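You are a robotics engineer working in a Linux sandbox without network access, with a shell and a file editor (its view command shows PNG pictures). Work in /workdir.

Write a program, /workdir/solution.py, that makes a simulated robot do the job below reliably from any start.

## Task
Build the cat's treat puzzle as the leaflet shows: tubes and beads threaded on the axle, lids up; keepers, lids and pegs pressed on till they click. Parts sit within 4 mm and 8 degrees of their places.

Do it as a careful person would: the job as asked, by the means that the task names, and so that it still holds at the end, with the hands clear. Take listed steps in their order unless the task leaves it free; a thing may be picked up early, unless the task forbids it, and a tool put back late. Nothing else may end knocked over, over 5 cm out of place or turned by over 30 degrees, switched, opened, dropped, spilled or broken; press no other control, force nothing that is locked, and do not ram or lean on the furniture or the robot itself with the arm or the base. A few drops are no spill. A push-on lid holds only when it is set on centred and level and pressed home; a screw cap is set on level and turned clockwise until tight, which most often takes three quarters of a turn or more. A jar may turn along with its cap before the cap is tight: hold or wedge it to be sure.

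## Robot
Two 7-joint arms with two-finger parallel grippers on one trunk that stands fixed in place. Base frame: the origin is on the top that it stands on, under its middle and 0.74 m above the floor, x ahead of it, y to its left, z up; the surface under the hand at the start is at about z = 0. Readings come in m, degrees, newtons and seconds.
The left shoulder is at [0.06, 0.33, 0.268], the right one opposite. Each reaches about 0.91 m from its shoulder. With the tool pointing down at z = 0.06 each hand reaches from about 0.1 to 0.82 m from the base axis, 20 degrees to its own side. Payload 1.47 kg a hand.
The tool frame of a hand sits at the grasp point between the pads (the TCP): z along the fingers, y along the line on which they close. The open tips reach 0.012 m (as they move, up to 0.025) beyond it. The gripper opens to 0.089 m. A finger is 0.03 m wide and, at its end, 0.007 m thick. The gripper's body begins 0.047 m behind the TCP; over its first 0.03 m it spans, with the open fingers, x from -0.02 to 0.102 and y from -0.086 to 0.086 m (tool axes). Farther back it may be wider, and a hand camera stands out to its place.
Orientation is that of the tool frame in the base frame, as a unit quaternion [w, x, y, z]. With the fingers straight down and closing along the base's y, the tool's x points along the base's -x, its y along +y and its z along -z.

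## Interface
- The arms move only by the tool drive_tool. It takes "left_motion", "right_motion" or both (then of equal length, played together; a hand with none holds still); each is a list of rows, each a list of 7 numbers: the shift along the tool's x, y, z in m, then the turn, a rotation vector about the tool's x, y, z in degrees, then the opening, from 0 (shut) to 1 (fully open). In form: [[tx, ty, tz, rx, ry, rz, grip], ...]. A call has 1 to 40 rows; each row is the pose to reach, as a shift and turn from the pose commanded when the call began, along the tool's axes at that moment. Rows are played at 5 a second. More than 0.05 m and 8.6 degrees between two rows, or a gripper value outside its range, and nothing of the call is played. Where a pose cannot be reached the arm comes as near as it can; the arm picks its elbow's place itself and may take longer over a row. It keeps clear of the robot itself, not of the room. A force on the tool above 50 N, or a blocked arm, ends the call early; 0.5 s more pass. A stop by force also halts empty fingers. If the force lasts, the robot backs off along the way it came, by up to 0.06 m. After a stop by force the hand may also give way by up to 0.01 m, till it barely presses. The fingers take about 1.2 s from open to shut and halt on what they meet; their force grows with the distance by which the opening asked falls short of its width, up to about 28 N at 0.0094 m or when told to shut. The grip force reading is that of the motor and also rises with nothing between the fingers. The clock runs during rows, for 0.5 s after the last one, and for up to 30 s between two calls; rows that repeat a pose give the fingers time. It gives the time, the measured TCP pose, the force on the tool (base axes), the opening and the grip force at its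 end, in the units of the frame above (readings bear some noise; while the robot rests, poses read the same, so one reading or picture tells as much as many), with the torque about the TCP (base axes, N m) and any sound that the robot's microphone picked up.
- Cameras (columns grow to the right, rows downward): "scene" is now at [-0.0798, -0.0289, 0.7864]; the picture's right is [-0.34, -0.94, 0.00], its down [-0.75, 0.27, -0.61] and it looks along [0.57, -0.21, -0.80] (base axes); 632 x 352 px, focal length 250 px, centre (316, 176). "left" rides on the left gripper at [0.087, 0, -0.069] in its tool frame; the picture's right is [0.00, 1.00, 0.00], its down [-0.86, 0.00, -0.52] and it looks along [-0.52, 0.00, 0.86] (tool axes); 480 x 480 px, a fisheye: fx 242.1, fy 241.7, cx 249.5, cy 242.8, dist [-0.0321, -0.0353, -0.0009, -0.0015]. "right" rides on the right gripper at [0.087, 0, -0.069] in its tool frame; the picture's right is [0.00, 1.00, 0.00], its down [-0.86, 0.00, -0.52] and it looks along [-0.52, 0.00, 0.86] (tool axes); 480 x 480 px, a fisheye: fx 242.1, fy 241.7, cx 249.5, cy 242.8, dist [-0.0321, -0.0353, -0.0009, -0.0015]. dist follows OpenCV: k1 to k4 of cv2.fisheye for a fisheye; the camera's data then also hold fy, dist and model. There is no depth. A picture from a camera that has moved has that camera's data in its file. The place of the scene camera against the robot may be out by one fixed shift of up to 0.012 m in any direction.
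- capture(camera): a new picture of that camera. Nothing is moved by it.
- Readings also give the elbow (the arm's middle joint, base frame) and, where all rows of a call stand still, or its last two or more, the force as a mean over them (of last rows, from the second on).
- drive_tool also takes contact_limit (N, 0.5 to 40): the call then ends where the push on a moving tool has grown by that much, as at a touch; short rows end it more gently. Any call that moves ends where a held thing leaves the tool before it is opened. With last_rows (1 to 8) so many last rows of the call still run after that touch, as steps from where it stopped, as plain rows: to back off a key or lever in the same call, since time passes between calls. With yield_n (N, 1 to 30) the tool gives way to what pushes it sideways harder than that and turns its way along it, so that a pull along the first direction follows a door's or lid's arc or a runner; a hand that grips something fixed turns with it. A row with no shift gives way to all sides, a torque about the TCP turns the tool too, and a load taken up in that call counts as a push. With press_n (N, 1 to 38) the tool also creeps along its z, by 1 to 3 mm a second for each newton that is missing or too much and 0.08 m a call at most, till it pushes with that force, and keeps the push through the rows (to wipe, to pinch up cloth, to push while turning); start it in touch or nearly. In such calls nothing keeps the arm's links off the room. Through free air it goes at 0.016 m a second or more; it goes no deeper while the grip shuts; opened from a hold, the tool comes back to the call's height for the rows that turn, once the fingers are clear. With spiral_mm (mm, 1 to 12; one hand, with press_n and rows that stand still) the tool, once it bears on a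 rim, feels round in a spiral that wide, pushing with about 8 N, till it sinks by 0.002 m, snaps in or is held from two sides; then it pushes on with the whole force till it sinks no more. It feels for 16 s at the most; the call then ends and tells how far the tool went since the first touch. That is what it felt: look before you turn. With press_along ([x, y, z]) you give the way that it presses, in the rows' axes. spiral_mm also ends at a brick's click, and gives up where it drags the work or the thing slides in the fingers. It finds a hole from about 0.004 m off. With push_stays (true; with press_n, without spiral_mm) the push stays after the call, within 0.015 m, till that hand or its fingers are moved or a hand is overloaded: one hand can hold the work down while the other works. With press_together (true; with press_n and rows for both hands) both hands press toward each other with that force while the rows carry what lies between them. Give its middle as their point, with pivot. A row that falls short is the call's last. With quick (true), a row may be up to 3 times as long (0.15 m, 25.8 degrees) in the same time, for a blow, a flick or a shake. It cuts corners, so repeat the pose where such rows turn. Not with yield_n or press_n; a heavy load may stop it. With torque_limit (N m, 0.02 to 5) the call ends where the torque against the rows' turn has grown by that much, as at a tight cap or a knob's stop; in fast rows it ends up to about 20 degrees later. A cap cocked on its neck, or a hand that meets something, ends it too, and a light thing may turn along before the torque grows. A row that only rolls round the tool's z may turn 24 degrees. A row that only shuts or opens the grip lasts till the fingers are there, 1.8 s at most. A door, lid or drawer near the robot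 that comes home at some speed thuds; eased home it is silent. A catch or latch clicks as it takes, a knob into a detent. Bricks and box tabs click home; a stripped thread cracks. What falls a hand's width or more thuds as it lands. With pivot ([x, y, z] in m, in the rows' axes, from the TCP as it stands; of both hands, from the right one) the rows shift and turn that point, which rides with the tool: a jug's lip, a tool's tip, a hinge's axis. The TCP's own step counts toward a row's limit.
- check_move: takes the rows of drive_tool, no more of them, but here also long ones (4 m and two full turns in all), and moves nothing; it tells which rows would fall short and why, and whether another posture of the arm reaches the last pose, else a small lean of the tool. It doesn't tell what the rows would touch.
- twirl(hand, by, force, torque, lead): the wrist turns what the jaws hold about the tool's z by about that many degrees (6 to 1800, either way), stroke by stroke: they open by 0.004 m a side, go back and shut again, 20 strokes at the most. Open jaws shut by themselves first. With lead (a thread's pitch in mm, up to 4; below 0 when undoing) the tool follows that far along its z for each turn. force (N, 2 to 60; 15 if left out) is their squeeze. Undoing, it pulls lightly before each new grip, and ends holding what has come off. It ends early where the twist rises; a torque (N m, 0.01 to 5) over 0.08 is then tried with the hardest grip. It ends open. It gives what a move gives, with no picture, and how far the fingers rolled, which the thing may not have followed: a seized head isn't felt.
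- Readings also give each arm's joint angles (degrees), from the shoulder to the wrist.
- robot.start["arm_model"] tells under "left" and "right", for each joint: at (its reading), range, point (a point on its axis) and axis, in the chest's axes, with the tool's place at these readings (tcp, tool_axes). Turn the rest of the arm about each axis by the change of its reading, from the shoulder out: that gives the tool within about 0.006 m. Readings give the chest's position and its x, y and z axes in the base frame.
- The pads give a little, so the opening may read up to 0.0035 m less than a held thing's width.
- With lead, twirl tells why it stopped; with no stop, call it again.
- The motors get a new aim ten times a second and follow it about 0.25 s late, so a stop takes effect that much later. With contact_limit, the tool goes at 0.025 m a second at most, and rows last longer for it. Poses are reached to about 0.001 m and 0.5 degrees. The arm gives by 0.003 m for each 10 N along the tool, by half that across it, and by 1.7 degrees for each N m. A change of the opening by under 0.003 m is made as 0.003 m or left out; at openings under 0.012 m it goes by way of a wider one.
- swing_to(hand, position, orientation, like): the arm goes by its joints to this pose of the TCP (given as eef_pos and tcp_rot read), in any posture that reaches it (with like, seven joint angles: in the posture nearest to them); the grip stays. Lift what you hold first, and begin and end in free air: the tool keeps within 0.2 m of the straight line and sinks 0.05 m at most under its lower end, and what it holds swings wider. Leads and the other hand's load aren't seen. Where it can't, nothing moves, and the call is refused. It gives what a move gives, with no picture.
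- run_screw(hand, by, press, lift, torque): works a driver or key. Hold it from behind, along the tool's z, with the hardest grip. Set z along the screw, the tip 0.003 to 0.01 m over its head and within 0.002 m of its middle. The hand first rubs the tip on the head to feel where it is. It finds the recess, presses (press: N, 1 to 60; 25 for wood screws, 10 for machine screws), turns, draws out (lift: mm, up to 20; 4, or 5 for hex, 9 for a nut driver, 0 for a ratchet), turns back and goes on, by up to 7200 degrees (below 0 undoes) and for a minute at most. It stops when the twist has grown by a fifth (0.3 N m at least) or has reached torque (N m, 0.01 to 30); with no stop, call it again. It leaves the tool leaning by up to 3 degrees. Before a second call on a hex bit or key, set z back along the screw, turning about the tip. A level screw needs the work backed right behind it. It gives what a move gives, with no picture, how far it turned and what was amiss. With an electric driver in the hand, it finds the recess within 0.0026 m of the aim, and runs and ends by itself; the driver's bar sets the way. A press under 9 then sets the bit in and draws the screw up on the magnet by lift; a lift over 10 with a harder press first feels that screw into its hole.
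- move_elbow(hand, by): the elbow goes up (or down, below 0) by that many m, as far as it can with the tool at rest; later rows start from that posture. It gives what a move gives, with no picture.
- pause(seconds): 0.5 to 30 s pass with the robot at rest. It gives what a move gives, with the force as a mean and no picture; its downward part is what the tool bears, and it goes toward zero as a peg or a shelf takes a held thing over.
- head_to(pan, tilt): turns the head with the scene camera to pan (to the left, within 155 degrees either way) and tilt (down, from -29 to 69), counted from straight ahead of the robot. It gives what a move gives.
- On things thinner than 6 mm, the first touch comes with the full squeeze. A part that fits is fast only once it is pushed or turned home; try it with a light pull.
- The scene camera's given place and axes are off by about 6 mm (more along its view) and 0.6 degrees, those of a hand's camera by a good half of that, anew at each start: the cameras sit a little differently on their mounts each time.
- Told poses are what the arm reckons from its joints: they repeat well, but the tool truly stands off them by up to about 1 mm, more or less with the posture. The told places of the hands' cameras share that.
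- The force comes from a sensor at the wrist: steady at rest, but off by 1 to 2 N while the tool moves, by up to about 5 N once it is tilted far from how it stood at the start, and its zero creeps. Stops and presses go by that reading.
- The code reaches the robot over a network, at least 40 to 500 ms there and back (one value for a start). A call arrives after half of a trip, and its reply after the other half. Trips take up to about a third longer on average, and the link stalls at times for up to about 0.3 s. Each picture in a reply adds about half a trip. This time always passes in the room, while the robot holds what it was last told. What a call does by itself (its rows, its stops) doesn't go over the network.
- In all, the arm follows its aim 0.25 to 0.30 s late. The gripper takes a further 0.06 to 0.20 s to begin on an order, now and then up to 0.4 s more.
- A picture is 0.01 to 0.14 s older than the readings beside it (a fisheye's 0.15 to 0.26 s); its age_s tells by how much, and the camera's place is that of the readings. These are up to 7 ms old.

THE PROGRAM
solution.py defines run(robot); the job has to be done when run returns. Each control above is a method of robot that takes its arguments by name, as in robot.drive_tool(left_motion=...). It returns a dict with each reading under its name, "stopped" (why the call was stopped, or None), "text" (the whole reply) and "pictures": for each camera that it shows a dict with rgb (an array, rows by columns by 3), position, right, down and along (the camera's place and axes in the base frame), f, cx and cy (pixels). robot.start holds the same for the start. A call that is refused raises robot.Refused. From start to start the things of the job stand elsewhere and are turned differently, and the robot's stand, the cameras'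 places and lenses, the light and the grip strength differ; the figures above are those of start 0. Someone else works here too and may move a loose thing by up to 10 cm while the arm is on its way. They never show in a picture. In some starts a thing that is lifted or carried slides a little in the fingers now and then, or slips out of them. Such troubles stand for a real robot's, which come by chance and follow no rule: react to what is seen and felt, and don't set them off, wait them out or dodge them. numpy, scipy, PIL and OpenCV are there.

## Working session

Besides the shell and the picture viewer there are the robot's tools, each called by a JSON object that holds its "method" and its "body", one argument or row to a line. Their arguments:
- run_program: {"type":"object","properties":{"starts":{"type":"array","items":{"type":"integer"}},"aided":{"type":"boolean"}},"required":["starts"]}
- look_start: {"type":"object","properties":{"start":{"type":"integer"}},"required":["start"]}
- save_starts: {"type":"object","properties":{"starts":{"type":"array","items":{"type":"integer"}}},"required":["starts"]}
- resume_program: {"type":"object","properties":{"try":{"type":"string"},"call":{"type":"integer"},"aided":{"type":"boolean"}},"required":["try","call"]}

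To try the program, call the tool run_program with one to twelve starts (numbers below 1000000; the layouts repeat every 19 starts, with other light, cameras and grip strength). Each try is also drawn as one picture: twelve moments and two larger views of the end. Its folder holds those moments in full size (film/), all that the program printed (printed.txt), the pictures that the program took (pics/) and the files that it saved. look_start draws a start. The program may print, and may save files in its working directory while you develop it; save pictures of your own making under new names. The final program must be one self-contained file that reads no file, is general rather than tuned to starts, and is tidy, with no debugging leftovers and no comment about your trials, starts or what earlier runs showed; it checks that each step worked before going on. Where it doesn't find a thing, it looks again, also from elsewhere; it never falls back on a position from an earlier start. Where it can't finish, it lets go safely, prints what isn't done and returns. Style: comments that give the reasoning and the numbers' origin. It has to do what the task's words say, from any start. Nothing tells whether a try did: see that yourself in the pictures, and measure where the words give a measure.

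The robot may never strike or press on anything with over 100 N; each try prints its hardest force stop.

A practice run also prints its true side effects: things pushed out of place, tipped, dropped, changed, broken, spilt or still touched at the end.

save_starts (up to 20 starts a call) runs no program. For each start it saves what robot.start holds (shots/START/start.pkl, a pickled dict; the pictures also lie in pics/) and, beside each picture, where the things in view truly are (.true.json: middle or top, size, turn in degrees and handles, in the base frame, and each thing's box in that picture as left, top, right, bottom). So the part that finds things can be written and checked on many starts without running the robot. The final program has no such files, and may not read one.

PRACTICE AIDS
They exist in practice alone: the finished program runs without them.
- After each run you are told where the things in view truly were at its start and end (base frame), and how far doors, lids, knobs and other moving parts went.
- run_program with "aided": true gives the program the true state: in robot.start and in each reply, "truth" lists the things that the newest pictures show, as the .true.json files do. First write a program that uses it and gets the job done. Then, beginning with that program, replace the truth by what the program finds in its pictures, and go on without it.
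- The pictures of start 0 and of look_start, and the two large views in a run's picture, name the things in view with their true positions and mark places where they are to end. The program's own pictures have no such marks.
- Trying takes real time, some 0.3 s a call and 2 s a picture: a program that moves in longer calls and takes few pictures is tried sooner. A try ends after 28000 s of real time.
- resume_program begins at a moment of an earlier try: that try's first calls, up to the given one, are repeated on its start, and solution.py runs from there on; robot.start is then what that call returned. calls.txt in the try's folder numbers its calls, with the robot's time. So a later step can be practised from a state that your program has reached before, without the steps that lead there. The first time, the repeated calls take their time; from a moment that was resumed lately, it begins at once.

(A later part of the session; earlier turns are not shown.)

```bash
cd /workdir/dev; cat parts.py motion.py
```

```text
# ---------------------------------------------------------------- the kit
# Sizes in mm, as measured on the parts. A part's origin is the middle of its foot, z up; the fingers close along y.

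TOP, MAT, PLATE_TOP = 0.0, 0.008, 0.015
LEVELS = np.array([TOP, MAT, PLATE_TOP])


class Part:
    """A kind of part. It looks the same when turned by period degrees (0: by any angle). The fingers hold it
    width wide, with the TCP at pinch (or as low as their tips allow) and the hand at one of the pitches."""

    def __init__(self, name, solids, patches, width=0, pinch=(0, 0, 0), pitches=(0, -15, -30), period=180):
        self.name, self.solids, self.patches, self.period = name, solids, patches, period
        self.width, self.pinch, self.pitches = width * MM, np.array(pinch) * MM, pitches
        skin = np.vstack([solid.skin for solid in solids])
        self.skin = skin[np.unique((skin / 0.004).round(), axis=0, return_index=True)[1]]
        self.height = skin[:, 2].max()

    def find(self, views, around, radius, count):
        """Standing parts of this kind in pictures from two sides: poses and matches, the best first."""
        yaws = range(0, self.period or 1, 15)
        found = []
        for guess in search(self.patches[0], views, around, radius, [standing(MAT * Z, yaw) for yaw in yaws], count):
            tries = [refine(self.patches, views, standing(guess.p, guess.yaw + by), (4, 4, 5, 0, 0, 20 if self.period else 0))
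                     for by in range(0, self.period or 1, 20)]
            pose = max(tries, key=lambda fitted: fitted[1])[0]
            level = LEVELS[abs(LEVELS - pose.p[2]).argmin()]
            found.append(refine(self.patches, views, standing([*pose.p[:2], level], pose.yaw),
                                (3, 3, 0, 0, 0, 20 if self.period else 0), reaches=(4, 2)))
        return sorted(found, key=lambda fitted: -fitted[1])

    def check(self, view, pose):
        """A standing part's pose and match in a picture from close by."""
        return refine(self.patches, [view], pose, (4, 4, 0, 0, 0, 4 if self.period else 0), reaches=(9, 4, 2))

    def floor(self, pose):
        """The height of what it stands on."""
        return (pose * self.skin)[:, 2].min()


class Rod(Part):
    """The axle. Its origin is its middle, which its cradles hold 15 mm above the mat."""

    def find(self, views, around, radius, count):
        found = []
        for z in (MAT + 0.015, MAT + 0.005, TOP + 0.005):
            pose, _ = trace(views, [*around[:2], z], radius, np.arange(-90, 90, 2.0), 0.003)
            found.append(trace(views, pose.p, 0.015, pose.yaw + np.arange(-2, 2.1, 0.4), 0.001))
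        return sorted(found, key=lambda fitted: -fitted[1])

    def check(self, view, pose):
        return trace([view], pose.p, 0.012, pose.yaw + np.arange(-2, 2.1, 0.25), 0.0007)

    def floor(self, pose):
        return min(pose.p[2] - 0.005, MAT)


def disc(axis, at, radius):
    return lathe([(0, radius), (0.1, radius)], axis, at)


def plain(name, solids, colour, **grip):
    return Part(name, solids, [Patch(solids, colour)], **grip)


def tube(name, colour):
    """x runs along the hubs."""
    solids = [lathe([(0, 18.5), (3, 19.7), (88, 19.8)]), lathe([(-28, 8.8), (28, 8.8)], 0, HUB / MM)]
    return plain(name + " tube", solids, colour, width=40, pinch=(0, 0, 56))


HUB = np.array([0, 0, 65.3]) * MM
PLATE = slab(120, 70, [(0, 30), (13.6, 30), (15, 28.6)])
BASE = Part("base", [PLATE] + [box((x - 12, x + 12), (26, 74), (15, 41)) for x in (-115.5, 115.5)],
            [Patch([PLATE], tint(175, 22, 0.12, 0.28), lit=13.5)])
UPRIGHT = Part("upright", [box((-20, 20), (-8, 8), (0, 128))], [Patch([box((-20, 20), (-8, 8), (126.8, 128))], whiteness)],
               width=16, pinch=(0, 0, 100))
KEEPER = plain("keeper", [box((-11.3, 11.3), (-23.3, 23.3), (0, 14.5))], tint(224, 20, 0.32, 0.48), width=47)
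LID = Part("lid", [lathe([(0, 23), (13, 23)])],
           [Patch([lathe([(11.8, 23), (13, 23)])], whiteness),
            Patch([disc(2, (x, 0, 13), 4.6) for x in (-8.7, 8.7)], darkness)], width=46)
PEG = plain("peg", [lathe([(0, 9.85), (12, 10.45), (30, 9.5), (44, 6.4)])], tint(49, 13, 0.42, 0.58), width=21, period=0)
BEAD = plain("bead", [lathe([(0, 9.2), (19, 9.2)])], tint(1, 12, 0.28, 0.44),
             width=18.4, pinch=(-7, 0, 0), pitches=(-45,), period=0)
CUP = plain("cup", [lathe([(0, 21.2), (6, 21.2)]), lathe([(6, 21.2), (34.5, 28)])], tint(343, 16, 0.18, 0.34),
            width=55.5, pinch=(0, 0, 31), period=0)
ORANGE = tube("orange", tint(25, 13, 0.2, 0.85))
GREEN = tube("green", tint(95, 28, 0.28, 0.44))
PURPLE = tube("purple", tint(284, 25, 0.1, 0.35))
STEEL = lathe([(-117.5, 5), (117.5, 5)], 0)
AXLE = Rod("axle", [STEEL], [Patch([STEEL], greyness)], width=10, pinch=(-117.5, 0, 0), pitches=(-30,))


# ---------------------------------------------------------------- the hands

FULL_OPENING = 0.0887
DOWN = np.diag([1.0, -1.0, -1.0])
# The hand camera's place and line of sight in the tool's frame; pitched by OVERHEAD it looks straight down.
CAMERA, SIGHT, OVERHEAD = np.array([0.087, 0, -0.069]), unit(np.array([-0.52, 0, 0.855])), -31


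class Mishap(Exception):
    """Something went wrong that another attempt may put right."""


def tool(p, yaw, pitch=0.0):
    """A hand pointing down, its camera side towards yaw; pitch leans the fingers away from the camera."""
    return Pose(p, turn(Z, yaw) @ turn(Y, pitch) @ DOWN)


def looking(at, distance, yaw, pitch=OVERHEAD):
    R = tool(at, yaw, pitch).R
    return Pose(at - R @ (SIGHT * distance + CAMERA), R)


def heading(pose):
    """The yaw of tool(), read from the line on which the fingers close."""
    return np.degrees(np.arctan2(pose.R[0, 1], -pose.R[1, 1]))


def fingertips(opening):
    """The fingers' four end corners. They swing on links 55 mm long: 12 mm beyond the TCP when open, 24 when shut."""
    reach = np.sqrt(0.055 ** 2 - (opening / 2 - 0.0089) ** 2) - 0.030
    return np.array([(x, y * opening / 2, reach) for x in (-0.015, 0.015) for y in (-1, 1)])


def hand_shape(opening):
    """Body, fingers and knuckles in the tool's frame, a little larger than they look from the camera."""
    inner, end = opening / 2 / MM + 1.2, fingertips(opening)[0, 2] / MM
    solids = [box((-25, 35), (-70, 70), (-75, -49))]
    for side in (-1, 1):
        solids.append(Solid([(x, side * (inner + y), end + z) for x in (-17, 17)
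                             for y, z in ((0, 1), (7, 1), (12, -20), (15, -45), (0, -60))]))
        solids.append(Solid([(x, side * y, z) for x in (-19, 19)
                             for y, z in ((inner, end - 36), (inner + 18, end - 36), (inner + 42, -50), (5, -55))]))
    return solids


CAMERA_AND_WRIST = [box((35, 102), (-30, 30), (-110, -47)), box((-40, 40), (-55, 55), (-200, -75))]


class Hand:
    def __init__(self, robot, side, rest):
        self.robot, self.side, self.rest = robot, side, rest
        self.model = robot.start["arm_model"][side]
        self.chest = np.array(robot.start["chest position"])
        self.shoulder = self.chest + self.model["point"][1]
        self.mount = np.zeros(6)
        self.load, self.in_hand = None, None
        self.read(robot.start)
        self.opening = min(self.width, FULL_OPENING)
        self.aim = self.pose

    def read(self, reply):
        w, *xyz = reply[self.side + "_tcp_rot"]
        self.pose = Pose(reply[self.side + "_eef_pos"], Rotation.from_quat([*xyz, w]).as_matrix())
        self.force = np.array(reply[self.side + "_wrist_force"])
        self.width = reply[self.side + "_gripper_width"]
        self.elbow = np.array(reply[self.side + "_elbow"])
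        self.reply = reply
        if self.load:
            self.load.pose = self.pose * self.in_hand
            # The pads give by up to 3.5 mm, so only a narrower reading means that the part is gone.
            if self.width < self.load.part.width - 0.006 or "left the tool" in (reply["stopped"] or ""):
                lost, self.load = self.load, None
                lost.known = False
                raise Mishap(f"the {lost.part.name} slipped out of the fingers")
        return reply

    def picture(self):
        view = View(self.robot.capture(camera=self.side)["pictures"][self.side], self.mount)
        view.screens.append((hand_shape(self.width), self.pose, ()))
        return view

    def kinematics(self, joints):
        """The tool's pose, and each joint's point and axis, at these joint angles."""
        chain, points, axes = Pose(self.chest), [], []
        for point, axis, by in zip(self.model["point"], self.model["axis"], joints - self.model["at"]):
            points.append(chain * point)
            axes.append(chain.R @ axis)
            spin = turn(unit(np.array(axis)), by)
            chain = chain * Pose(point - spin @ point, spin)
        hand = Pose(self.model["tcp"], nearest_rotation(np.array(self.model["tool_axes"]).T))
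        return chain * hand, np.array(points), np.array(axes)

    def elbow_up(self, goal):
        """Joint angles for goal with the elbow high (third joint straight), and how far they miss it."""
        joints = np.array([0.0, 10, 0, 90, 0, 80, 0])
        low, high = np.array(self.model["range"]).T
        moving = [0, 1, 3, 4, 5, 6]
        for _ in range(60):
            pose, points, axes = self.kinematics(joints)
            miss = np.r_[goal.p - pose.p, 0.3 * Rotation.from_matrix(goal.R @ pose.R.T).as_rotvec()]
            if np.linalg.norm(miss) < 1e-4:
                break
            rates = np.r_[np.cross(axes, pose.p - points).T, 0.3 * axes.T][:, moving]
            step = np.linalg.solve(rates.T @ rates + 2e-4 * np.eye(6), rates.T @ miss)
            joints[moving] += np.degrees(step) * min(1, 0.3 / abs(step).max())
            joints = np.clip(joints, low, high)
        return joints, np.linalg.norm(miss)

    def reaches(self, goal):
        """With 15 mm to spare, and short of the end of the wrist's range."""
        joints, miss = self.elbow_up(goal.shifted(0.015 * unit((goal.p - self.shoulder) * (1, 1, 0))))
        return miss < 5e-4 and abs(joints[6]) < 160

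    def nearest(self, pose):
        """pose, drawn towards the middle of the arm's range until it is in reach, also from above."""
        for _ in range(20):
            if self.reaches(pose) and self.reaches(pose.shifted(0.06 * Z)):
                break
            pose = pose.shifted(0.02 * unit((self.shoulder + 0.4 * X - pose.p) * (1, 1, 0)))
        return pose

    def bearing(self, pose):
        """The heading, counted so that it never jumps within the wrist's range."""
        x, y, _ = pose.p - self.shoulder
        arm = np.degrees(np.arctan2(y, x))
        return arm + wrap(heading(pose) - arm)

    def path(self, start, goal, step):
        a, b = self.bearing(start), self.bearing(goal)
        lean = Rotation.from_matrix(turn(Z, -b) @ goal.R @ start.R.T @ turn(Z, a)).as_rotvec(degrees=True)
        swept = np.hypot(b - a + lean[2], np.linalg.norm(lean[:2]))
        count = int(max(1, np.ceil(np.linalg.norm(goal.p - start.p) / step), np.ceil(swept / 8)))
        return [Pose(start.p + (goal.p - start.p) * k, turn(Z, a + (b - a) * k) @ turn(lean, k) @ turn(Z, -a) @ start.R)
                for k in np.arange(1, count + 1) / count]

    def drive(self, poses, **options):
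        rows = [self.aim.inverse() * pose for pose in poses]
        rows = [[*row.p, *Rotation.from_matrix(row.R).as_rotvec(degrees=True), self.opening / FULL_OPENING] for row in rows]
        self.aim = poses[-1]
        return self.read(self.robot.drive_tool(**{self.side + "_motion": np.array(rows).tolist()}, **options))

    def move(self, *goals, step=None):
        """Through free air. Each goal is held for a row, so that the lagging arm doesn't cut the corner."""
        step = step or (0.03 if self.load else 0.045)
        poses = [self.pose]
        for goal in goals:
            poses += self.path(poses[-1], goal, step) + [goal]
        self.aim = self.pose
        for first in range(1, len(poses), 40):
            if self.drive(poses[first:first + 40])["stopped"]:
                raise Mishap(f"the {self.side} arm was stopped on its way")
        if np.linalg.norm(self.pose.p - goals[-1].p) > 0.006:
            raise Mishap(f"the {self.side} arm fell short")

    def touch(self, goal, step=0.003):
        """Slowly towards goal. Returns how far short of it the hand met something."""
        self.aim = self.pose
        way = unit(goal.p - self.pose.p)
        self.drive(self.path(self.pose, goal, max(step, np.linalg.norm(goal.p - self.pose.p) / 38)) + [goal], contact_limit=4)
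        self.aim = self.pose
        return (goal.p - self.pose.p) @ way

    def steer(self, aim):
        """A step in touch with something, where the arm stays behind its aim. The last rows give a mean force."""
        return self.drive(self.path(self.aim, aim, 0.004) + [aim] * 2)

    def grip(self, opening):
        self.opening = opening
        self.drive([self.aim] * 2)

    def swing(self, goal):
        x, y, z, w = Rotation.from_matrix(goal.R).as_quat()
        self.read(self.robot.swing_to(hand=self.side, position=goal.p.tolist(), orientation=[w, x, y, z],
                                      like=self.elbow_up(goal)[0].tolist()))
        self.aim = self.pose

    def raise_elbow(self):
        """Left to itself the elbow sinks sideways, which makes the arm soft and brings it near the easel."""
        sunk = self.kinematics(self.elbow_up(self.pose)[0])[1][3, 2] - self.elbow[2]
        if sunk > 0.02:
            self.read(self.robot.move_elbow(hand=self.side, by=float(sunk)))
```

```bash
cd /workdir/dev; sed -n 1,300p job.py
```

```text
# ---------------------------------------------------------------- the job

# Places on the base (mm), by the leaflet. The base's x runs along the axle, from the orange tube to the purple one.
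SOCKET, AXLE_HEIGHT, TUBE_PITCH = np.array([115.5, 50, 15]) * MM, 0.125, 0.077
STUDS = np.array([(-120, -68, 15), (-72, -36, 15), (-24, -68, 15), (24, -36, 15)]) * MM
RING = np.array([100, -52, 15]) * MM
TRAIN = [(PURPLE, 1), (BEAD, 0.5), (GREEN, 0), (BEAD, -0.5), (ORANGE, -1)]
# Where the hands search: the middle of the top, and its right and left thirds with the parts that lie there.
MIDDLE = np.array([0.53, -0.2, PLATE_TOP])
RIGHT_SIDE, RIGHT_KIT = np.array([0.54, -0.56, MAT]), [UPRIGHT] * 2 + [KEEPER] * 2 + [PEG] * 4 + [BEAD] * 2 + [CUP]
LEFT_SIDE, LEFT_KIT = np.array([0.55, 0.13, MAT]), [AXLE, PURPLE, GREEN, ORANGE] + [LID] * 3
# The bare strip that both hands reach. For threading, the axle's tip is at this origin and its rest runs along x.
BENCH = standing((0.32, 0.11, TOP), 90)
# Distance, yaw and pitch of the views of the base from which each camera's mount is worked out.
CALIBRATION = {"right": [(0.28, 0, -25), (0.25, 90, -15), (0.2, 45, 15), (0.25, -80, -15), (0.18, 0, -20)],
               "left": [(0.28, 0, -20), (0.28, 90, 5), (0.22, 50, 20), (0.27, -100, -31), (0.25, -50, -35)]}
# Offsets in steps for feeling round an opening that was missed: the aim itself, then two rings.
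FEEL = np.array([(0, 0)] + [(r * np.cos(a), r * np.sin(a)) for r in (1, 2) for a in np.arange(6 * r) * np.pi / (3 * r)])
ALONG_X = turn(Y, 90)


class Unfinished(Exception):
    """A step failed at every attempt."""


class Thing:
    """One of the kit's parts. seat is its place on the base once it is there."""

    def __init__(self, part, pose):
        self.part, self.pose, self.known, self.seat = part, pose, False, None


class Job:
    def __init__(self, robot):
        self.left = Hand(robot, "left", tool((0.42, 0.36, 0.28), 0))
        self.right = Hand(robot, "right", tool((0.48, -0.52, 0.28), 0))
        self.base = Thing(BASE, Pose(MIDDLE))
        self.kit = [Thing(part, Pose(RIGHT_SIDE)) for part in RIGHT_KIT] + [Thing(part, Pose(LEFT_SIDE)) for part in LEFT_KIT]
        self.threaded = []
        self.axle = self.loose(AXLE)[0]

    def loose(self, part):
        return [thing for thing in self.kit if thing.part is part and not thing.seat and thing not in self.threaded]

    def placed(self, part):
        return [thing for thing in self.kit if thing.part is part and thing.seat]

    # ------------------------------------------------------------ getting about

    def clutter(self, *without):
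        return np.vstack([thing.pose * thing.part.skin for thing in [self.base] + self.kit
                          if thing.known and thing not in without] + [[(0, 0, -1)]])

    @staticmethod
    def clearance(solids, poses, points):
        near = [pose.inverse() * points[np.linalg.norm(points - pose.p, axis=1) < 0.28] for pose in poses]
        near = np.vstack(near + [[(1, 1, 1)]])
        return min(solid.distance(near).min() for solid in solids)

    def travel(self, hand, goal, riders=()):
        """Up, across and down. A load stays as low as the things on the way allow, so that it can't fall far."""
        other = self.left if hand is self.right else self.right
        if not other.load and goal is not hand.rest and np.linalg.norm(other.pose.p - other.rest.p) > 0.02:
            self.travel(other, other.rest)
        points = self.clutter(hand.load, *riders)
        shape = hand_shape(max(hand.width, hand.opening)) + CAMERA_AND_WRIST
        cargo = [(thing.part, hand.pose.inverse() * thing.pose) for thing in (hand.load, *riders) if thing]
        for z in np.arange(max(hand.pose.p[2], goal.p[2]), 0.4, 0.012):
            start, end = Pose([*hand.pose.p[:2], z], hand.pose.R), Pose([*goal.p[:2], z], goal.R)
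            way = [start] + hand.path(start, end, 0.02)
            # Cradles and holders on the mats are under 25 mm high. An empty hand keeps above the tallest part.
            lowest = min((pose * held * part.skin)[:, 2].min() for pose in way for part, held in cargo) if cargo else z - 0.15
            if (len(way) < 3 or lowest > 0.03 and self.clearance(shape, way, points) > 0.015
                    and all(self.clearance(part.solids, [pose * held for pose in way], points) > 0.015 for part, held in cargo)):
                break
        hand.move(start, end, goal)
        for thing, (_, held) in zip(riders, cargo[1:]):
            thing.pose = hand.pose * held
        hand.raise_elbow()

    def look(self, hand, pose=None):
        if pose:
            self.travel(hand, pose)
        view = hand.picture()
        view.screens += [(thing.part.solids, thing.pose, thing.part.patches) for thing in self.kit
                         if thing.known and np.linalg.norm((thing.pose.p - view.eye.p)[:2]) < 0.25]
        return view

    def overlook(self, hand, at, distance):
        x, y, _ = at - hand.shoulder
        return self.look(hand, hand.nearest(looking(at, distance, np.degrees(np.arctan2(y, x)))))

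    # ------------------------------------------------------------ finding things

    def seek_base(self, views):
        """Its outline can't tell which way round it stands; its sockets are on the side of the robot."""
        shapes = [standing((0, 0, TOP), yaw) for yaw in range(0, 180, 6)]
        fits = [refine(BASE.patches, views, guess, (20, 20, 0, 0, 0, 8), reaches=(12, 5, 2))
                for guess in search(BASE.patches[0], views, self.base.pose.p, 0.2, shapes, 2)]
        pose, match = max(fits, key=lambda fitted: fitted[1], default=(None, 0))
        if match < 0.4:
            raise Mishap("the base is not to be seen")
        self.put_base(pose)

    def put_base(self, pose):
        self.base.pose, self.base.known = standing([*pose.p[:2], TOP], pose.yaw), True
        for thing in self.kit:
            if thing.seat:
                thing.pose = self.base.pose * thing.seat

    def check_base(self, hand, view):
        """Bring the base's place up to date. Returns how far it has moved."""
        before = self.base.pose
        pose, match = refine(BASE.patches, [view], before, (5, 5, 0, 0, 0, 3))
        if match > 0.55:
            self.put_base(pose)
        else:
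            self.seek_base([self.overlook(hand, before.p, 0.36)])
            return np.inf
        return np.linalg.norm(self.base.pose * SOCKET - before * SOCKET)

    def calibrate(self, hand):
        """The camera sits some 4 mm and 0.4 degrees off its told place; only the true one makes all views agree."""
        self.seek_base([self.overlook(hand, self.base.pose.p, 0.34)])
        at = self.base.pose.p + PLATE_TOP * Z + (0.05 * Y if hand is self.left else 0)
        views = [self.look(hand, hand.nearest(looking(at, *sight))) for sight in CALIBRATION[hand.side]]

        def arrange(u):
            hand.mount[:] = u[:6] * np.repeat([0.004, 0.007], 3)
            pose = self.base.pose.nudged(np.r_[u[6:9] * (0.01, 0.01, 0.001), 0, 0, u[9] * 0.05])
            return [(BASE.patches[0], view, pose) for view in views]
        u, _ = fit(arrange, 10, (12, 6, 3, 2))
        pose = arrange(u)[0][2]
        if min(refine(BASE.patches, [view], pose, (0.1, 0, 0, 0, 0, 0), reaches=(2,))[1] for view in views) < 0.5:
            hand.mount[:] = 0
            raise Mishap("the views of the base don't agree")
        self.put_base(pose)

    def survey(self, hand, around, things):
        """Find the things in pairs of views from above, and from other sides as long as one is missing."""
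        for way, distance in ((Y, 0.33), (X, 0.33), (X + Y, 0.3), (X - Y, 0.38)):
            missing = [thing for thing in things if not thing.known]
            if not missing:
                return
            views = [self.overlook(hand, around + side * 0.06 * way, distance) for side in (-1, 1)]
            for part in dict.fromkeys(thing.part for thing in missing):
                kind = [thing for thing in self.kit if thing.part is part]
                wanted = [thing for thing in missing if thing.part is part]
                for pose, match in part.find(views, around, 0.22, len(kind) + 3):
                    if wanted and match > 0.6 and not any(
                            thing.known and np.linalg.norm((thing.pose.p - pose.p)[:2]) < 0.012 for thing in kind):
                        wanted[0].pose, wanted[0].known = pose, True
                        wanted.pop(0)
        missing = [thing.part.name for thing in things if not thing.known]
        if missing:
            raise Mishap("not found: " + ", ".join(missing))

    # ------------------------------------------------------------ taking and leaving

    def grasp(self, hand, thing, towards, pitches, period):
        """The hand's pose and opening for taking thing: in reach, clear of the rest, its heading near towards."""
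        part = thing.part
        yaws = thing.pose.yaw + np.arange(0, 360, period) if period else towards + np.arange(0, 360, 15)
        options = sorted((abs(wrap(yaw - towards)) + 4 * abs(pitch - pitches[0]), yaw, pitch) for yaw in yaws for pitch in pitches)
        points, best = self.clutter(thing), None
        for _, yaw, pitch in options:
            pose = tool(standing(thing.pose.p, yaw) * part.pinch, yaw, pitch)
            pose.p[2] += max(0, part.floor(thing.pose) + 0.0015 - (pose * fingertips(part.width))[:, 2].min())
            if hand.reaches(pose) and hand.reaches(pose.shifted(0.12 * Z)):
                for opening in part.width + np.array([0.018, 0.009]):
                    room = self.clearance(hand_shape(opening) + CAMERA_AND_WRIST,
                                          [pose.shifted(z * Z) for z in (0, 0.02, 0.04, 0.06)], points)
                    if room > 0.003:
                        return pose, opening
                    if not best or room > best[0]:
                        best = room, pose, opening
        return best and best[1:]

    def approach(self, hand, thing, towards, pitches=None, period=None):
        """Hover over thing and look, until it is seen where the hand is about to take it. Returns the grasp."""
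        part = thing.part
        for _ in range(4):
            if not thing.known:
                self.survey(hand, np.r_[thing.pose.p[:2], MAT], [thing])
            plan = self.grasp(hand, thing, towards, pitches or part.pitches, period or part.period)
            if not plan:
                return None
            pose, hand.opening = plan
            top = thing.pose.p[2] + part.height
            view = self.look(hand, pose.shifted((top + 0.03 - (pose * fingertips(part.width))[:, 2].min()) * Z))
            seen, match = part.check(view, thing.pose)
            moved = np.linalg.norm(seen.p - thing.pose.p)
            thing.known = match > 0.55
            if thing.known:
                thing.pose = seen
                if moved < 0.008:
                    return self.grasp(hand, thing, heading(pose), pitches or part.pitches, period or part.period)[0], view
        raise Mishap(f"the {part.name} is not where it seemed to be")

    def close_on(self, hand, thing, pose):
        part = thing.part
        hand.move(pose.shifted((hand.pose.p[2] - pose.p[2] - 0.015) * Z))
        if hand.touch(pose, step=0.005) > 0.003:
            raise Mishap(f"the fingers met something on the way down to the {part.name}")
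        opening = hand.opening
        hand.grip(0)
        if abs(hand.width - part.width) > 0.004:
            hand.grip(opening)
            raise Mishap(f"the fingers didn't close on the {part.name}")
        # The fingers centre the part between them and square up its flat sides.
        yaw = heading(hand.pose)
        if part in (LID, ORANGE, GREEN, PURPLE):
            yaw += wrap(thing.pose.yaw - yaw, 180)
        held = hand.pose.inverse() * standing(thing.pose.p, yaw)
        hand.load, hand.in_hand = thing, Pose(held.p * (1, 0, 1), held.R)

    def take(self, hand, thing, towards, pitches=None):
        """Pick thing up. What the right hand can't reach, the left one brings to the bench first."""
        plan = self.approach(hand, thing, towards, pitches)
        if not plan and hand is self.right and not self.left.load:
            self.bring(self.left, thing, self.free_spot(thing))
            plan = self.approach(hand, thing, towards, pitches)
        if not plan:
            raise Mishap(f"the {thing.part.name} is out of reach")
        self.close_on(hand, thing, plan[0])

    def check_load(self, hand, view):
        """A load may slide down or tip in the fingers; see how it sits now."""
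        load = hand.load
        frame = standing(hand.pose.p, heading(hand.pose))
        fits = [refine(load.part.patches, [view], load.pose.shifted(-drop * Z), (0.5, 0.7, 4, 0, 1, 0), frame)
                for drop in np.arange(0, 0.035, 0.005)]
        pose, match = max(fits, key=lambda fitted: fitted[1])
        if match > fits[0][1] + 0.1 or match > 0.5 and np.linalg.norm(fits[0][0].p - load.pose.p) > 0.002:
            load.pose, hand.in_hand = pose, hand.pose.inverse() * pose

    def holding(self, hand, pose):
        """The hand's pose that puts its load at pose."""
        return pose * hand.in_hand.inverse()

    def let_go(self, hand, spare=0.018):
        thing, hand.load = hand.load, None
        hand.grip(thing.part.width + spare)
        above = thing.pose * thing.part.skin
        rise = above[:, 2].max() + 0.03 - (hand.pose * fingertips(thing.part.width))[:, 2].min()
        hand.move(hand.pose.shifted(rise * Z), step=0.02)

    def set_down(self, hand, pose):
        goal = self.holding(hand, pose)
        self.travel(hand, goal.shifted(0.04 * Z))
        hand.touch(goal.shifted(-0.004 * Z))
        hand.load.pose = Pose([*hand.load.pose.p[:2], pose.p[2]], pose.R)
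        self.let_go(hand)

    def free_spot(self, thing):
        points = self.clutter(thing)
        spots = [BENCH * (x, y, 0) for x in np.arange(-0.06, 0.13, 0.03) for y in (0, -0.02)]
        room = [min(np.linalg.norm((points - spot)[:, :2], axis=1).min(), 0.06) for spot in spots]
        return Pose(spots[np.argmax(room)], BENCH.R)

    def bring(self, hand, thing, pose, pitches=None):
        self.take(hand, thing, pose.yaw, pitches)
        self.set_down(hand, pose)

    # ------------------------------------------------------------ fitting parts to the base

    def carry_over(self, seat, gap, riders=()):
        """Bring the right hand's load to gap above its seat, wherever the base is by then. Returns the hand's goal."""
        hand = self.right
        for _ in range(4):
            self.travel(hand, self.holding(hand, self.base.pose * seat).shifted((gap + 0.03) * Z), riders)
            view = self.look(hand)
            self.check_load(hand, view)
            if self.check_base(hand, view) < 0.005:
                return self.holding(hand, self.base.pose * seat)
        raise Mishap("the base's place stays in doubt")

    def lower(self, goal, gap, snug):
        """Lower the load into a seat whose rim is gap higher; it is in once it gets within snug of goal."""
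        hand = self.right
        for offset in FEEL[:7]:
            aim = goal.shifted(np.r_[offset * 0.002, 0])
            # The arm overshoots by half a millimetre the way it goes, so the last two stages go the same way.
            hand.move(aim.shifted((gap + 0.012) * Z), step=0.01)
            hand.move(aim.shifted((gap + 0.004) * Z), step=0.004)
            if hand.touch(aim.shifted(-0.002 * Z), step=0.002) < snug + 0.002:
                return
        raise Mishap(f"the {hand.load.part.name} doesn't go in")

    def press(self, force, depth):
        """Push down until a click, at most with this force and this far. Returns whether it clicked."""
        hand = self.right
        start, idle, clicked = hand.pose, hand.force, False
        inward = unit((hand.shoulder - start.p) * (1, 1, 0))
        for _ in range(16):
            push, sunk = hand.force - idle, start.p[2] - hand.pose.p[2]
            if clicked or push[2] > force or sunk > depth or hand.reply["stopped"] and push[2] > 15:
                break
```

```bash
cd /workdir/dev; sed -n 300,600p job.py
```

```text
                break
            # Under load the arm gives outwards by 0.4 of what it gives upwards; what is left is steered out.
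            astray = 0.6 * (start.p - hand.pose.p) + 0.12 * MM * push
            lean = Rotation.from_matrix(start.R @ hand.pose.R.T).as_rotvec(degrees=True)
            shift = astray * (1, 1, 0) + 0.0022 * (0.35 * inward - Z)
            clicked = hand.steer(Pose(hand.aim.p + shift, turn(lean, 0.6) @ hand.aim.R)).get("heard") == "snap"
        hand.steer(hand.pose)
        return clicked

    def click_home(self, thing, seat, gap, snug):
        """Set the load on its seat and press it till it clicks: in the grip as far as friction holds, then with shut fingers."""
        hand = self.right
        goal = self.carry_over(seat, gap)
        self.lower(goal, gap, snug)
        clicked = self.press(37, hand.pose.p[2] - goal.p[2] + 0.001)
        self.settle(thing, seat)
        if not clicked:
            hand.grip(0)
            top = tool(thing.pose.p + (thing.part.height + fingertips(0)[0, 2]) * Z, heading(hand.pose))
            hand.move(top.shifted((snug + 0.012) * Z), step=0.01)
            hand.touch(top.shifted(-0.002 * Z), step=0.002)
            clicked = self.press(42, snug + 0.003)
            hand.move(top.shifted(0.04 * Z), step=0.02)
        if not clicked:
            thing.seat = None
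            raise Mishap(f"the {thing.part.name} didn't click")

    def settle(self, thing, seat):
        thing.seat, thing.pose = seat, self.base.pose * seat
        self.let_go(self.right, spare=0.014)

    def confirm(self, thing):
        view = self.look(self.right)
        self.check_base(self.right, view)
        pose, match = thing.part.check(view, thing.pose)
        if match < 0.4 or np.linalg.norm(pose.p - thing.pose.p) > 0.004:
            thing.seat, thing.known = None, False
            raise Mishap(f"the {thing.part.name} doesn't sit in its place")

    def pocket_side(self, thing):
        """+1 if the upright's pocket opens towards its y. Seen from above, the pocket is darker than its back wall."""
        view = self.look(self.right, looking(thing.pose.p + UPRIGHT.height * Z, 0.16, wrap(thing.pose.yaw, 180)))
        pose, match = UPRIGHT.check(view, thing.pose)
        thing.known = match > 0.55
        if not thing.known:
            raise Mishap("the upright is not where it seemed to be")
        thing.pose = pose
        line = np.array([(x, y, 128) for x in range(-3, 4) for y in np.arange(4.5, 8, 0.5)]) * MM
        shade = [darkness(view.sample(view.project(pose * (line * (1, side, 1))))).mean() for side in (1, -1)]
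        return 1 if shade[0] > shade[1] else -1

    def fit_upright(self):
        thing = max(self.loose(UPRIGHT), key=lambda thing: thing.pose.p[0])
        self.survey(self.right, np.r_[thing.pose.p[:2], MAT], [thing])
        thing.pose = standing(thing.pose.p, wrap(thing.pose.yaw, 180))
        # It goes in with its y along the base's x, so one with the pocket towards y belongs at the base's -x end.
        end = -self.pocket_side(thing)
        if any(other.seat.p[0] * end > 0 for other in self.placed(UPRIGHT)):
            end, thing.pose = -end, standing(thing.pose.p, thing.pose.yaw + 180)
        plan = self.approach(self.right, thing, thing.pose.yaw, period=360)
        if not plan:
            raise Mishap("the upright is out of reach")
        self.close_on(self.right, thing, plan[0])
        seat = standing(SOCKET * (end, 1, 1), -90)
        self.lower(self.carry_over(seat, 0.026), 0.026, 0.003)
        self.settle(thing, seat)
        self.confirm(thing)

    def fit_keeper(self, end):
        thing = self.loose(KEEPER)[0]
        self.take(self.right, thing, 90)
        self.click_home(thing, standing(SOCKET * (end, 1, 0) + 0.1363 * Z), 0.007, 0.004)

    def fit_lid(self, part):
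        thing = min(self.loose(LID), key=lambda thing: np.linalg.norm(thing.pose.p - self.right.shoulder))
        self.take(self.right, thing, 90, pitches=(0,))
        under = self.placed(part)[0]
        self.click_home(thing, standing(under.seat.p + 0.078 * Z), 0.012, 0.008)

    def fit_peg(self, stud):
        thing = self.loose(PEG)[0]
        self.take(self.right, thing, 0)
        self.click_home(thing, standing(stud, -90), 0.01, 0.0085)

    def fit_cup(self):
        thing = self.loose(CUP)[0]
        self.take(self.right, thing, 0)
        seat = standing(RING, -90)
        self.lower(self.carry_over(seat, 0.007), 0.007, 0.003)
        self.settle(thing, seat)
        self.confirm(thing)

    # ------------------------------------------------------------ threading

    def axle_tip(self):
        """A frame at the axle's free end, x pointing back along it."""
        return self.axle.pose * Pose((0.1175, 0, 0), turn(Z, 180))

    def sight_axle(self, *tubes):
        """Measure the axle, and the tubes that stand at it, from both sides."""
        at = self.axle_tip().p
        views = [self.look(self.right, looking(at + BENCH.R @ (-0.015, side * 0.06, 0), 0.2, BENCH.yaw)) for side in (-1, 1)]
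        for thing in tubes:
            pose, match = refine(thing.part.patches, views, thing.pose, (4, 4, 0, 0, 0, 6), reaches=(9, 4, 2))
            thing.known = match > 0.5
            thing.pose = pose if thing.known else thing.pose
        pose, match = refine(AXLE.patches, views, self.axle.pose, (3, 4, 6, 0, 1, 1), self.axle_tip(), reaches=(12, 6, 3, 2))
        if match < 0.4:
            raise Mishap("the axle's tip is not to be seen")
        self.axle.pose = pose
        if self.left.load:
            self.left.in_hand = self.left.pose.inverse() * pose

    def present_axle(self):
        """The left hand holds the axle by its last 24 mm, rising by a degree to a tip just above the standing tubes' bores."""
        line = BENCH * Pose(HUB + 0.0012 * Z, turn(Y, 0.9)) * Pose((0.1175, 0, 0), turn(Z, 180))
        if not self.left.load:
            self.take(self.left, self.axle, 0)
            self.left.move(self.left.pose.shifted(0.03 * Z), step=0.008)
            self.travel(self.left, self.holding(self.left, line))
        self.sight_axle()
        self.left.move(self.holding(self.left, line), step=0.003)

    def thread(self, thing, bore, length, free):
        """Push the right hand's load on until free of the axle shows behind it. bore: its bore's middle and x axis."""
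        hand, tip = self.right, self.axle_tip()
        way, rise = tip.R[:, 0], tip.R[2, 0]

        def at(depth, offset=(0, 0)):
            """The hand's pose with the load's front this far on."""
            middle = tip * (depth - length / 2, *offset)
            middle[2] = max(tip.p[2] + offset[1] + rise * max(depth - length / 2, 0), bore.p[2] + 0.0003)
            return self.holding(hand, standing(middle, tip.yaw) * bore.inverse())
        self.travel(hand, at(-0.018))
        self.check_load(hand, self.look(hand))
        hand.move(at(-0.011), step=0.003)
        hand.move(at(-0.004), step=0.003)
        idle = hand.force
        # Pressing and sliding at once would drag the tip along, so each try is a straight peck.
        for offset in FEEL * 0.0018:
            hand.steer(at(-0.003, offset))
            for depth in (0.002, 0.0045, 0.007):
                hand.steer(at(depth, offset))
                blocked = (idle - hand.force) @ way > 3
                if blocked:
                    hand.steer(at(-0.003, offset))
                    break
            if not blocked:
                break
        else:
            raise Mishap(f"the {thing.part.name} doesn't go on the axle")
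        for depth in np.linspace(0.007, length + free, int((length + free) / 0.008) + 1)[1:]:
            push = tip.R.T @ (hand.force - idle)
            if push[0] < -10:
                break
            offset = offset + 0.25 * MM * push[1:]
            hand.steer(at(depth, offset))
        hand.steer(hand.pose)
        self.let_go(hand, spare=0.012)
        self.threaded.append(thing)
        front = (tip.inverse() * (thing.pose * bore.p))[0] + length / 2
        for ahead in self.threaded[-2::-1]:
            size = BEAD.height if ahead.part is BEAD else 0.056
            middle = (tip.inverse() * (ahead.pose * (HUB if size > 0.02 else BEAD.height / 2 * Z)))[0]
            ahead.pose = ahead.pose.shifted(max(0, front + size / 2 - middle) * BENCH.R[:, 0])
            front = max(front + size, middle + size / 2)
        if thing.part is not BEAD:
            thing.pose = standing([*thing.pose.p[:2], TOP], tip.yaw)

    def stand_ready(self, hand, thing):
        """Stand a tube on the bench, in line with the axle and 22 mm short of its tip."""
        ready = BENCH * Pose((-0.05, 0, 0))
        if not thing.known or np.linalg.norm(thing.pose.p - ready.p) > 0.015:
            self.bring(hand, thing, ready, (0, -15, -30, -40))

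    def thread_tube(self, part, free):
        thing = self.loose(part)[0]
        self.stand_ready(self.right, thing)
        self.sight_axle(thing)
        self.take(self.right, thing, BENCH.yaw, pitches=(-30,))
        self.right.move(self.right.pose.shifted(0.002 * Z))
        self.thread(thing, Pose(HUB), 0.056, free)

    def thread_bead(self):
        """Taken with the hand leaning by 45 degrees one way and held leaning the other way, its bore lies level."""
        thing = self.loose(BEAD)[0]
        self.sight_axle(self.threaded[-1])
        self.take(self.right, thing, 0)
        self.thread(thing, Pose(BEAD.height / 2 * Z, turn(Z, 180) @ ALONG_X), BEAD.height, 0.026)

    def centre_axle(self):
        """The parts take 206 of the axle's 235 mm: push it through until 14.5 mm stand out at either end."""
        hand = self.left
        self.sight_axle(self.threaded[-1], self.threaded[2])
        tip = self.axle_tip()
        by = (0.0145 + 0.103 - (tip.inverse() * self.threaded[2].pose.p)[0]) * BENCH.R[:, 0]
        start, hand.load = hand.pose, None
        hand.grip(0.02)
        hand.move(start.shifted(by), step=0.004)
        hand.grip(0)
        hand.move(start, step=0.003)
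        self.axle.pose = self.axle.pose.shifted(-by)
        hand.grip(0.03)
        hand.move(start.shifted(0.01 * BENCH.R[:, 0]), start.shifted(0.01 * BENCH.R[:, 0] + 0.1 * Z), step=0.02)
        self.travel(hand, hand.rest)

    def hang_axle(self):
        hand, green = self.right, self.threaded[2]
        riders = [thing for thing in self.threaded if thing is not green] + [self.axle]
        self.sight_axle(*self.threaded[::2])
        green.pose = standing(green.pose.p, self.axle_tip().yaw)
        self.take(hand, green, BENCH.yaw, pitches=(0,))
        foot = SOCKET[1] * Y + (AXLE_HEIGHT - 0.0005) * Z - HUB
        off_centre = (green.pose.inverse() * self.axle.pose.p)[0]
        goal = self.carry_over(Pose(foot - off_centre * X), 0.024, riders)
        self.lower(goal, 0.024, 0.004)
        self.axle.seat = Pose(foot + HUB)
        for thing, (part, place) in zip(self.threaded, TRAIN):
            thing.seat = Pose(foot + place * 0.075 * X)
            if part is BEAD:
                thing.seat = Pose(thing.seat.p + HUB - BEAD.height / 2 * X, ALONG_X)
        self.put_base(self.base.pose)
        self.let_go(hand)
        self.confirm(green)

    def space_tube(self, part, place):
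        hand, thing = self.right, self.placed(part)[0]
        view = self.look(hand, looking(thing.pose.p + HUB - 0.06 * self.base.pose.R[:, 1], 0.2, self.base.pose.yaw - 90))
        self.check_base(hand, view)
        pose, match = refine(part.patches, [view], thing.pose, (4, 0.5, 0.5, 3, 0, 0), self.base.pose * Pose(thing.seat.p + HUB))
        thing.seat.p[0] = (self.base.pose.inverse() * (pose * HUB))[0]
        thing.pose = self.base.pose * thing.seat
        by = place * TUBE_PITCH - thing.seat.p[0]
        if abs(by) > 0.0012:
            grasp = tool(thing.pose.p + 0.075 * Z, self.base.pose.yaw)
            hand.opening = 0.058
            self.travel(hand, grasp.shifted(0.06 * Z))
            self.close_on(hand, thing, grasp)
            hand.steer(hand.aim.shifted(by * self.base.pose.R[:, 0]))
            self.settle(thing, Pose(thing.seat.p + by * X))

    # ------------------------------------------------------------ the leaflet's steps

    def attempt(self, step, *args):
        for _ in range(4):
            try:
                return step(*args)
            except Mishap as mishap:
                print(f"{step.__name__}: {mishap}")
                self.recover()
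        raise Unfinished(step.__name__)

    def recover(self):
        hand = self.right
        if hand.load:
            hand.move(hand.pose.shifted(0.04 * Z), step=0.01)
            self.set_down(hand, self.free_spot(hand.load))

    def build(self):
        self.left.swing(self.left.rest)
        self.right.swing(self.right.rest)
        self.attempt(self.calibrate, self.right)
        self.attempt(self.survey, self.right, RIGHT_SIDE, self.kit[:len(RIGHT_KIT)])
        self.attempt(self.calibrate, self.left)
        self.attempt(self.survey, self.left, LEFT_SIDE, self.kit[len(RIGHT_KIT):])
        for _ in range(2):
            self.attempt(self.fit_upright)
        self.attempt(self.stand_ready, self.left, self.loose(PURPLE)[0])
        self.attempt(self.present_axle)
        for part, _ in TRAIN:
            if part is BEAD:
                self.attempt(self.thread_bead)
            else:
                self.attempt(self.thread_tube, part, 0.003 if part is ORANGE else 0.045)
        self.attempt(self.centre_axle)
        self.attempt(self.hang_axle)
        for part, place in (ORANGE, -1), (PURPLE, 1), (GREEN, 0):
            self.attempt(self.space_tube, part, place)
        for end in (-1, 1):
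            self.attempt(self.fit_keeper, end)
        for part in ORANGE, GREEN, PURPLE:
            self.attempt(self.fit_lid, part)
        for stud in STUDS:
            self.attempt(self.fit_peg, stud)
        self.attempt(self.fit_cup)


def run(robot):
    job = Job(robot)
    try:
        job.build()
    except Unfinished as step:
        print("Not done:", step)
    for hand in job.left, job.right:
        job.travel(hand, hand.rest)
```

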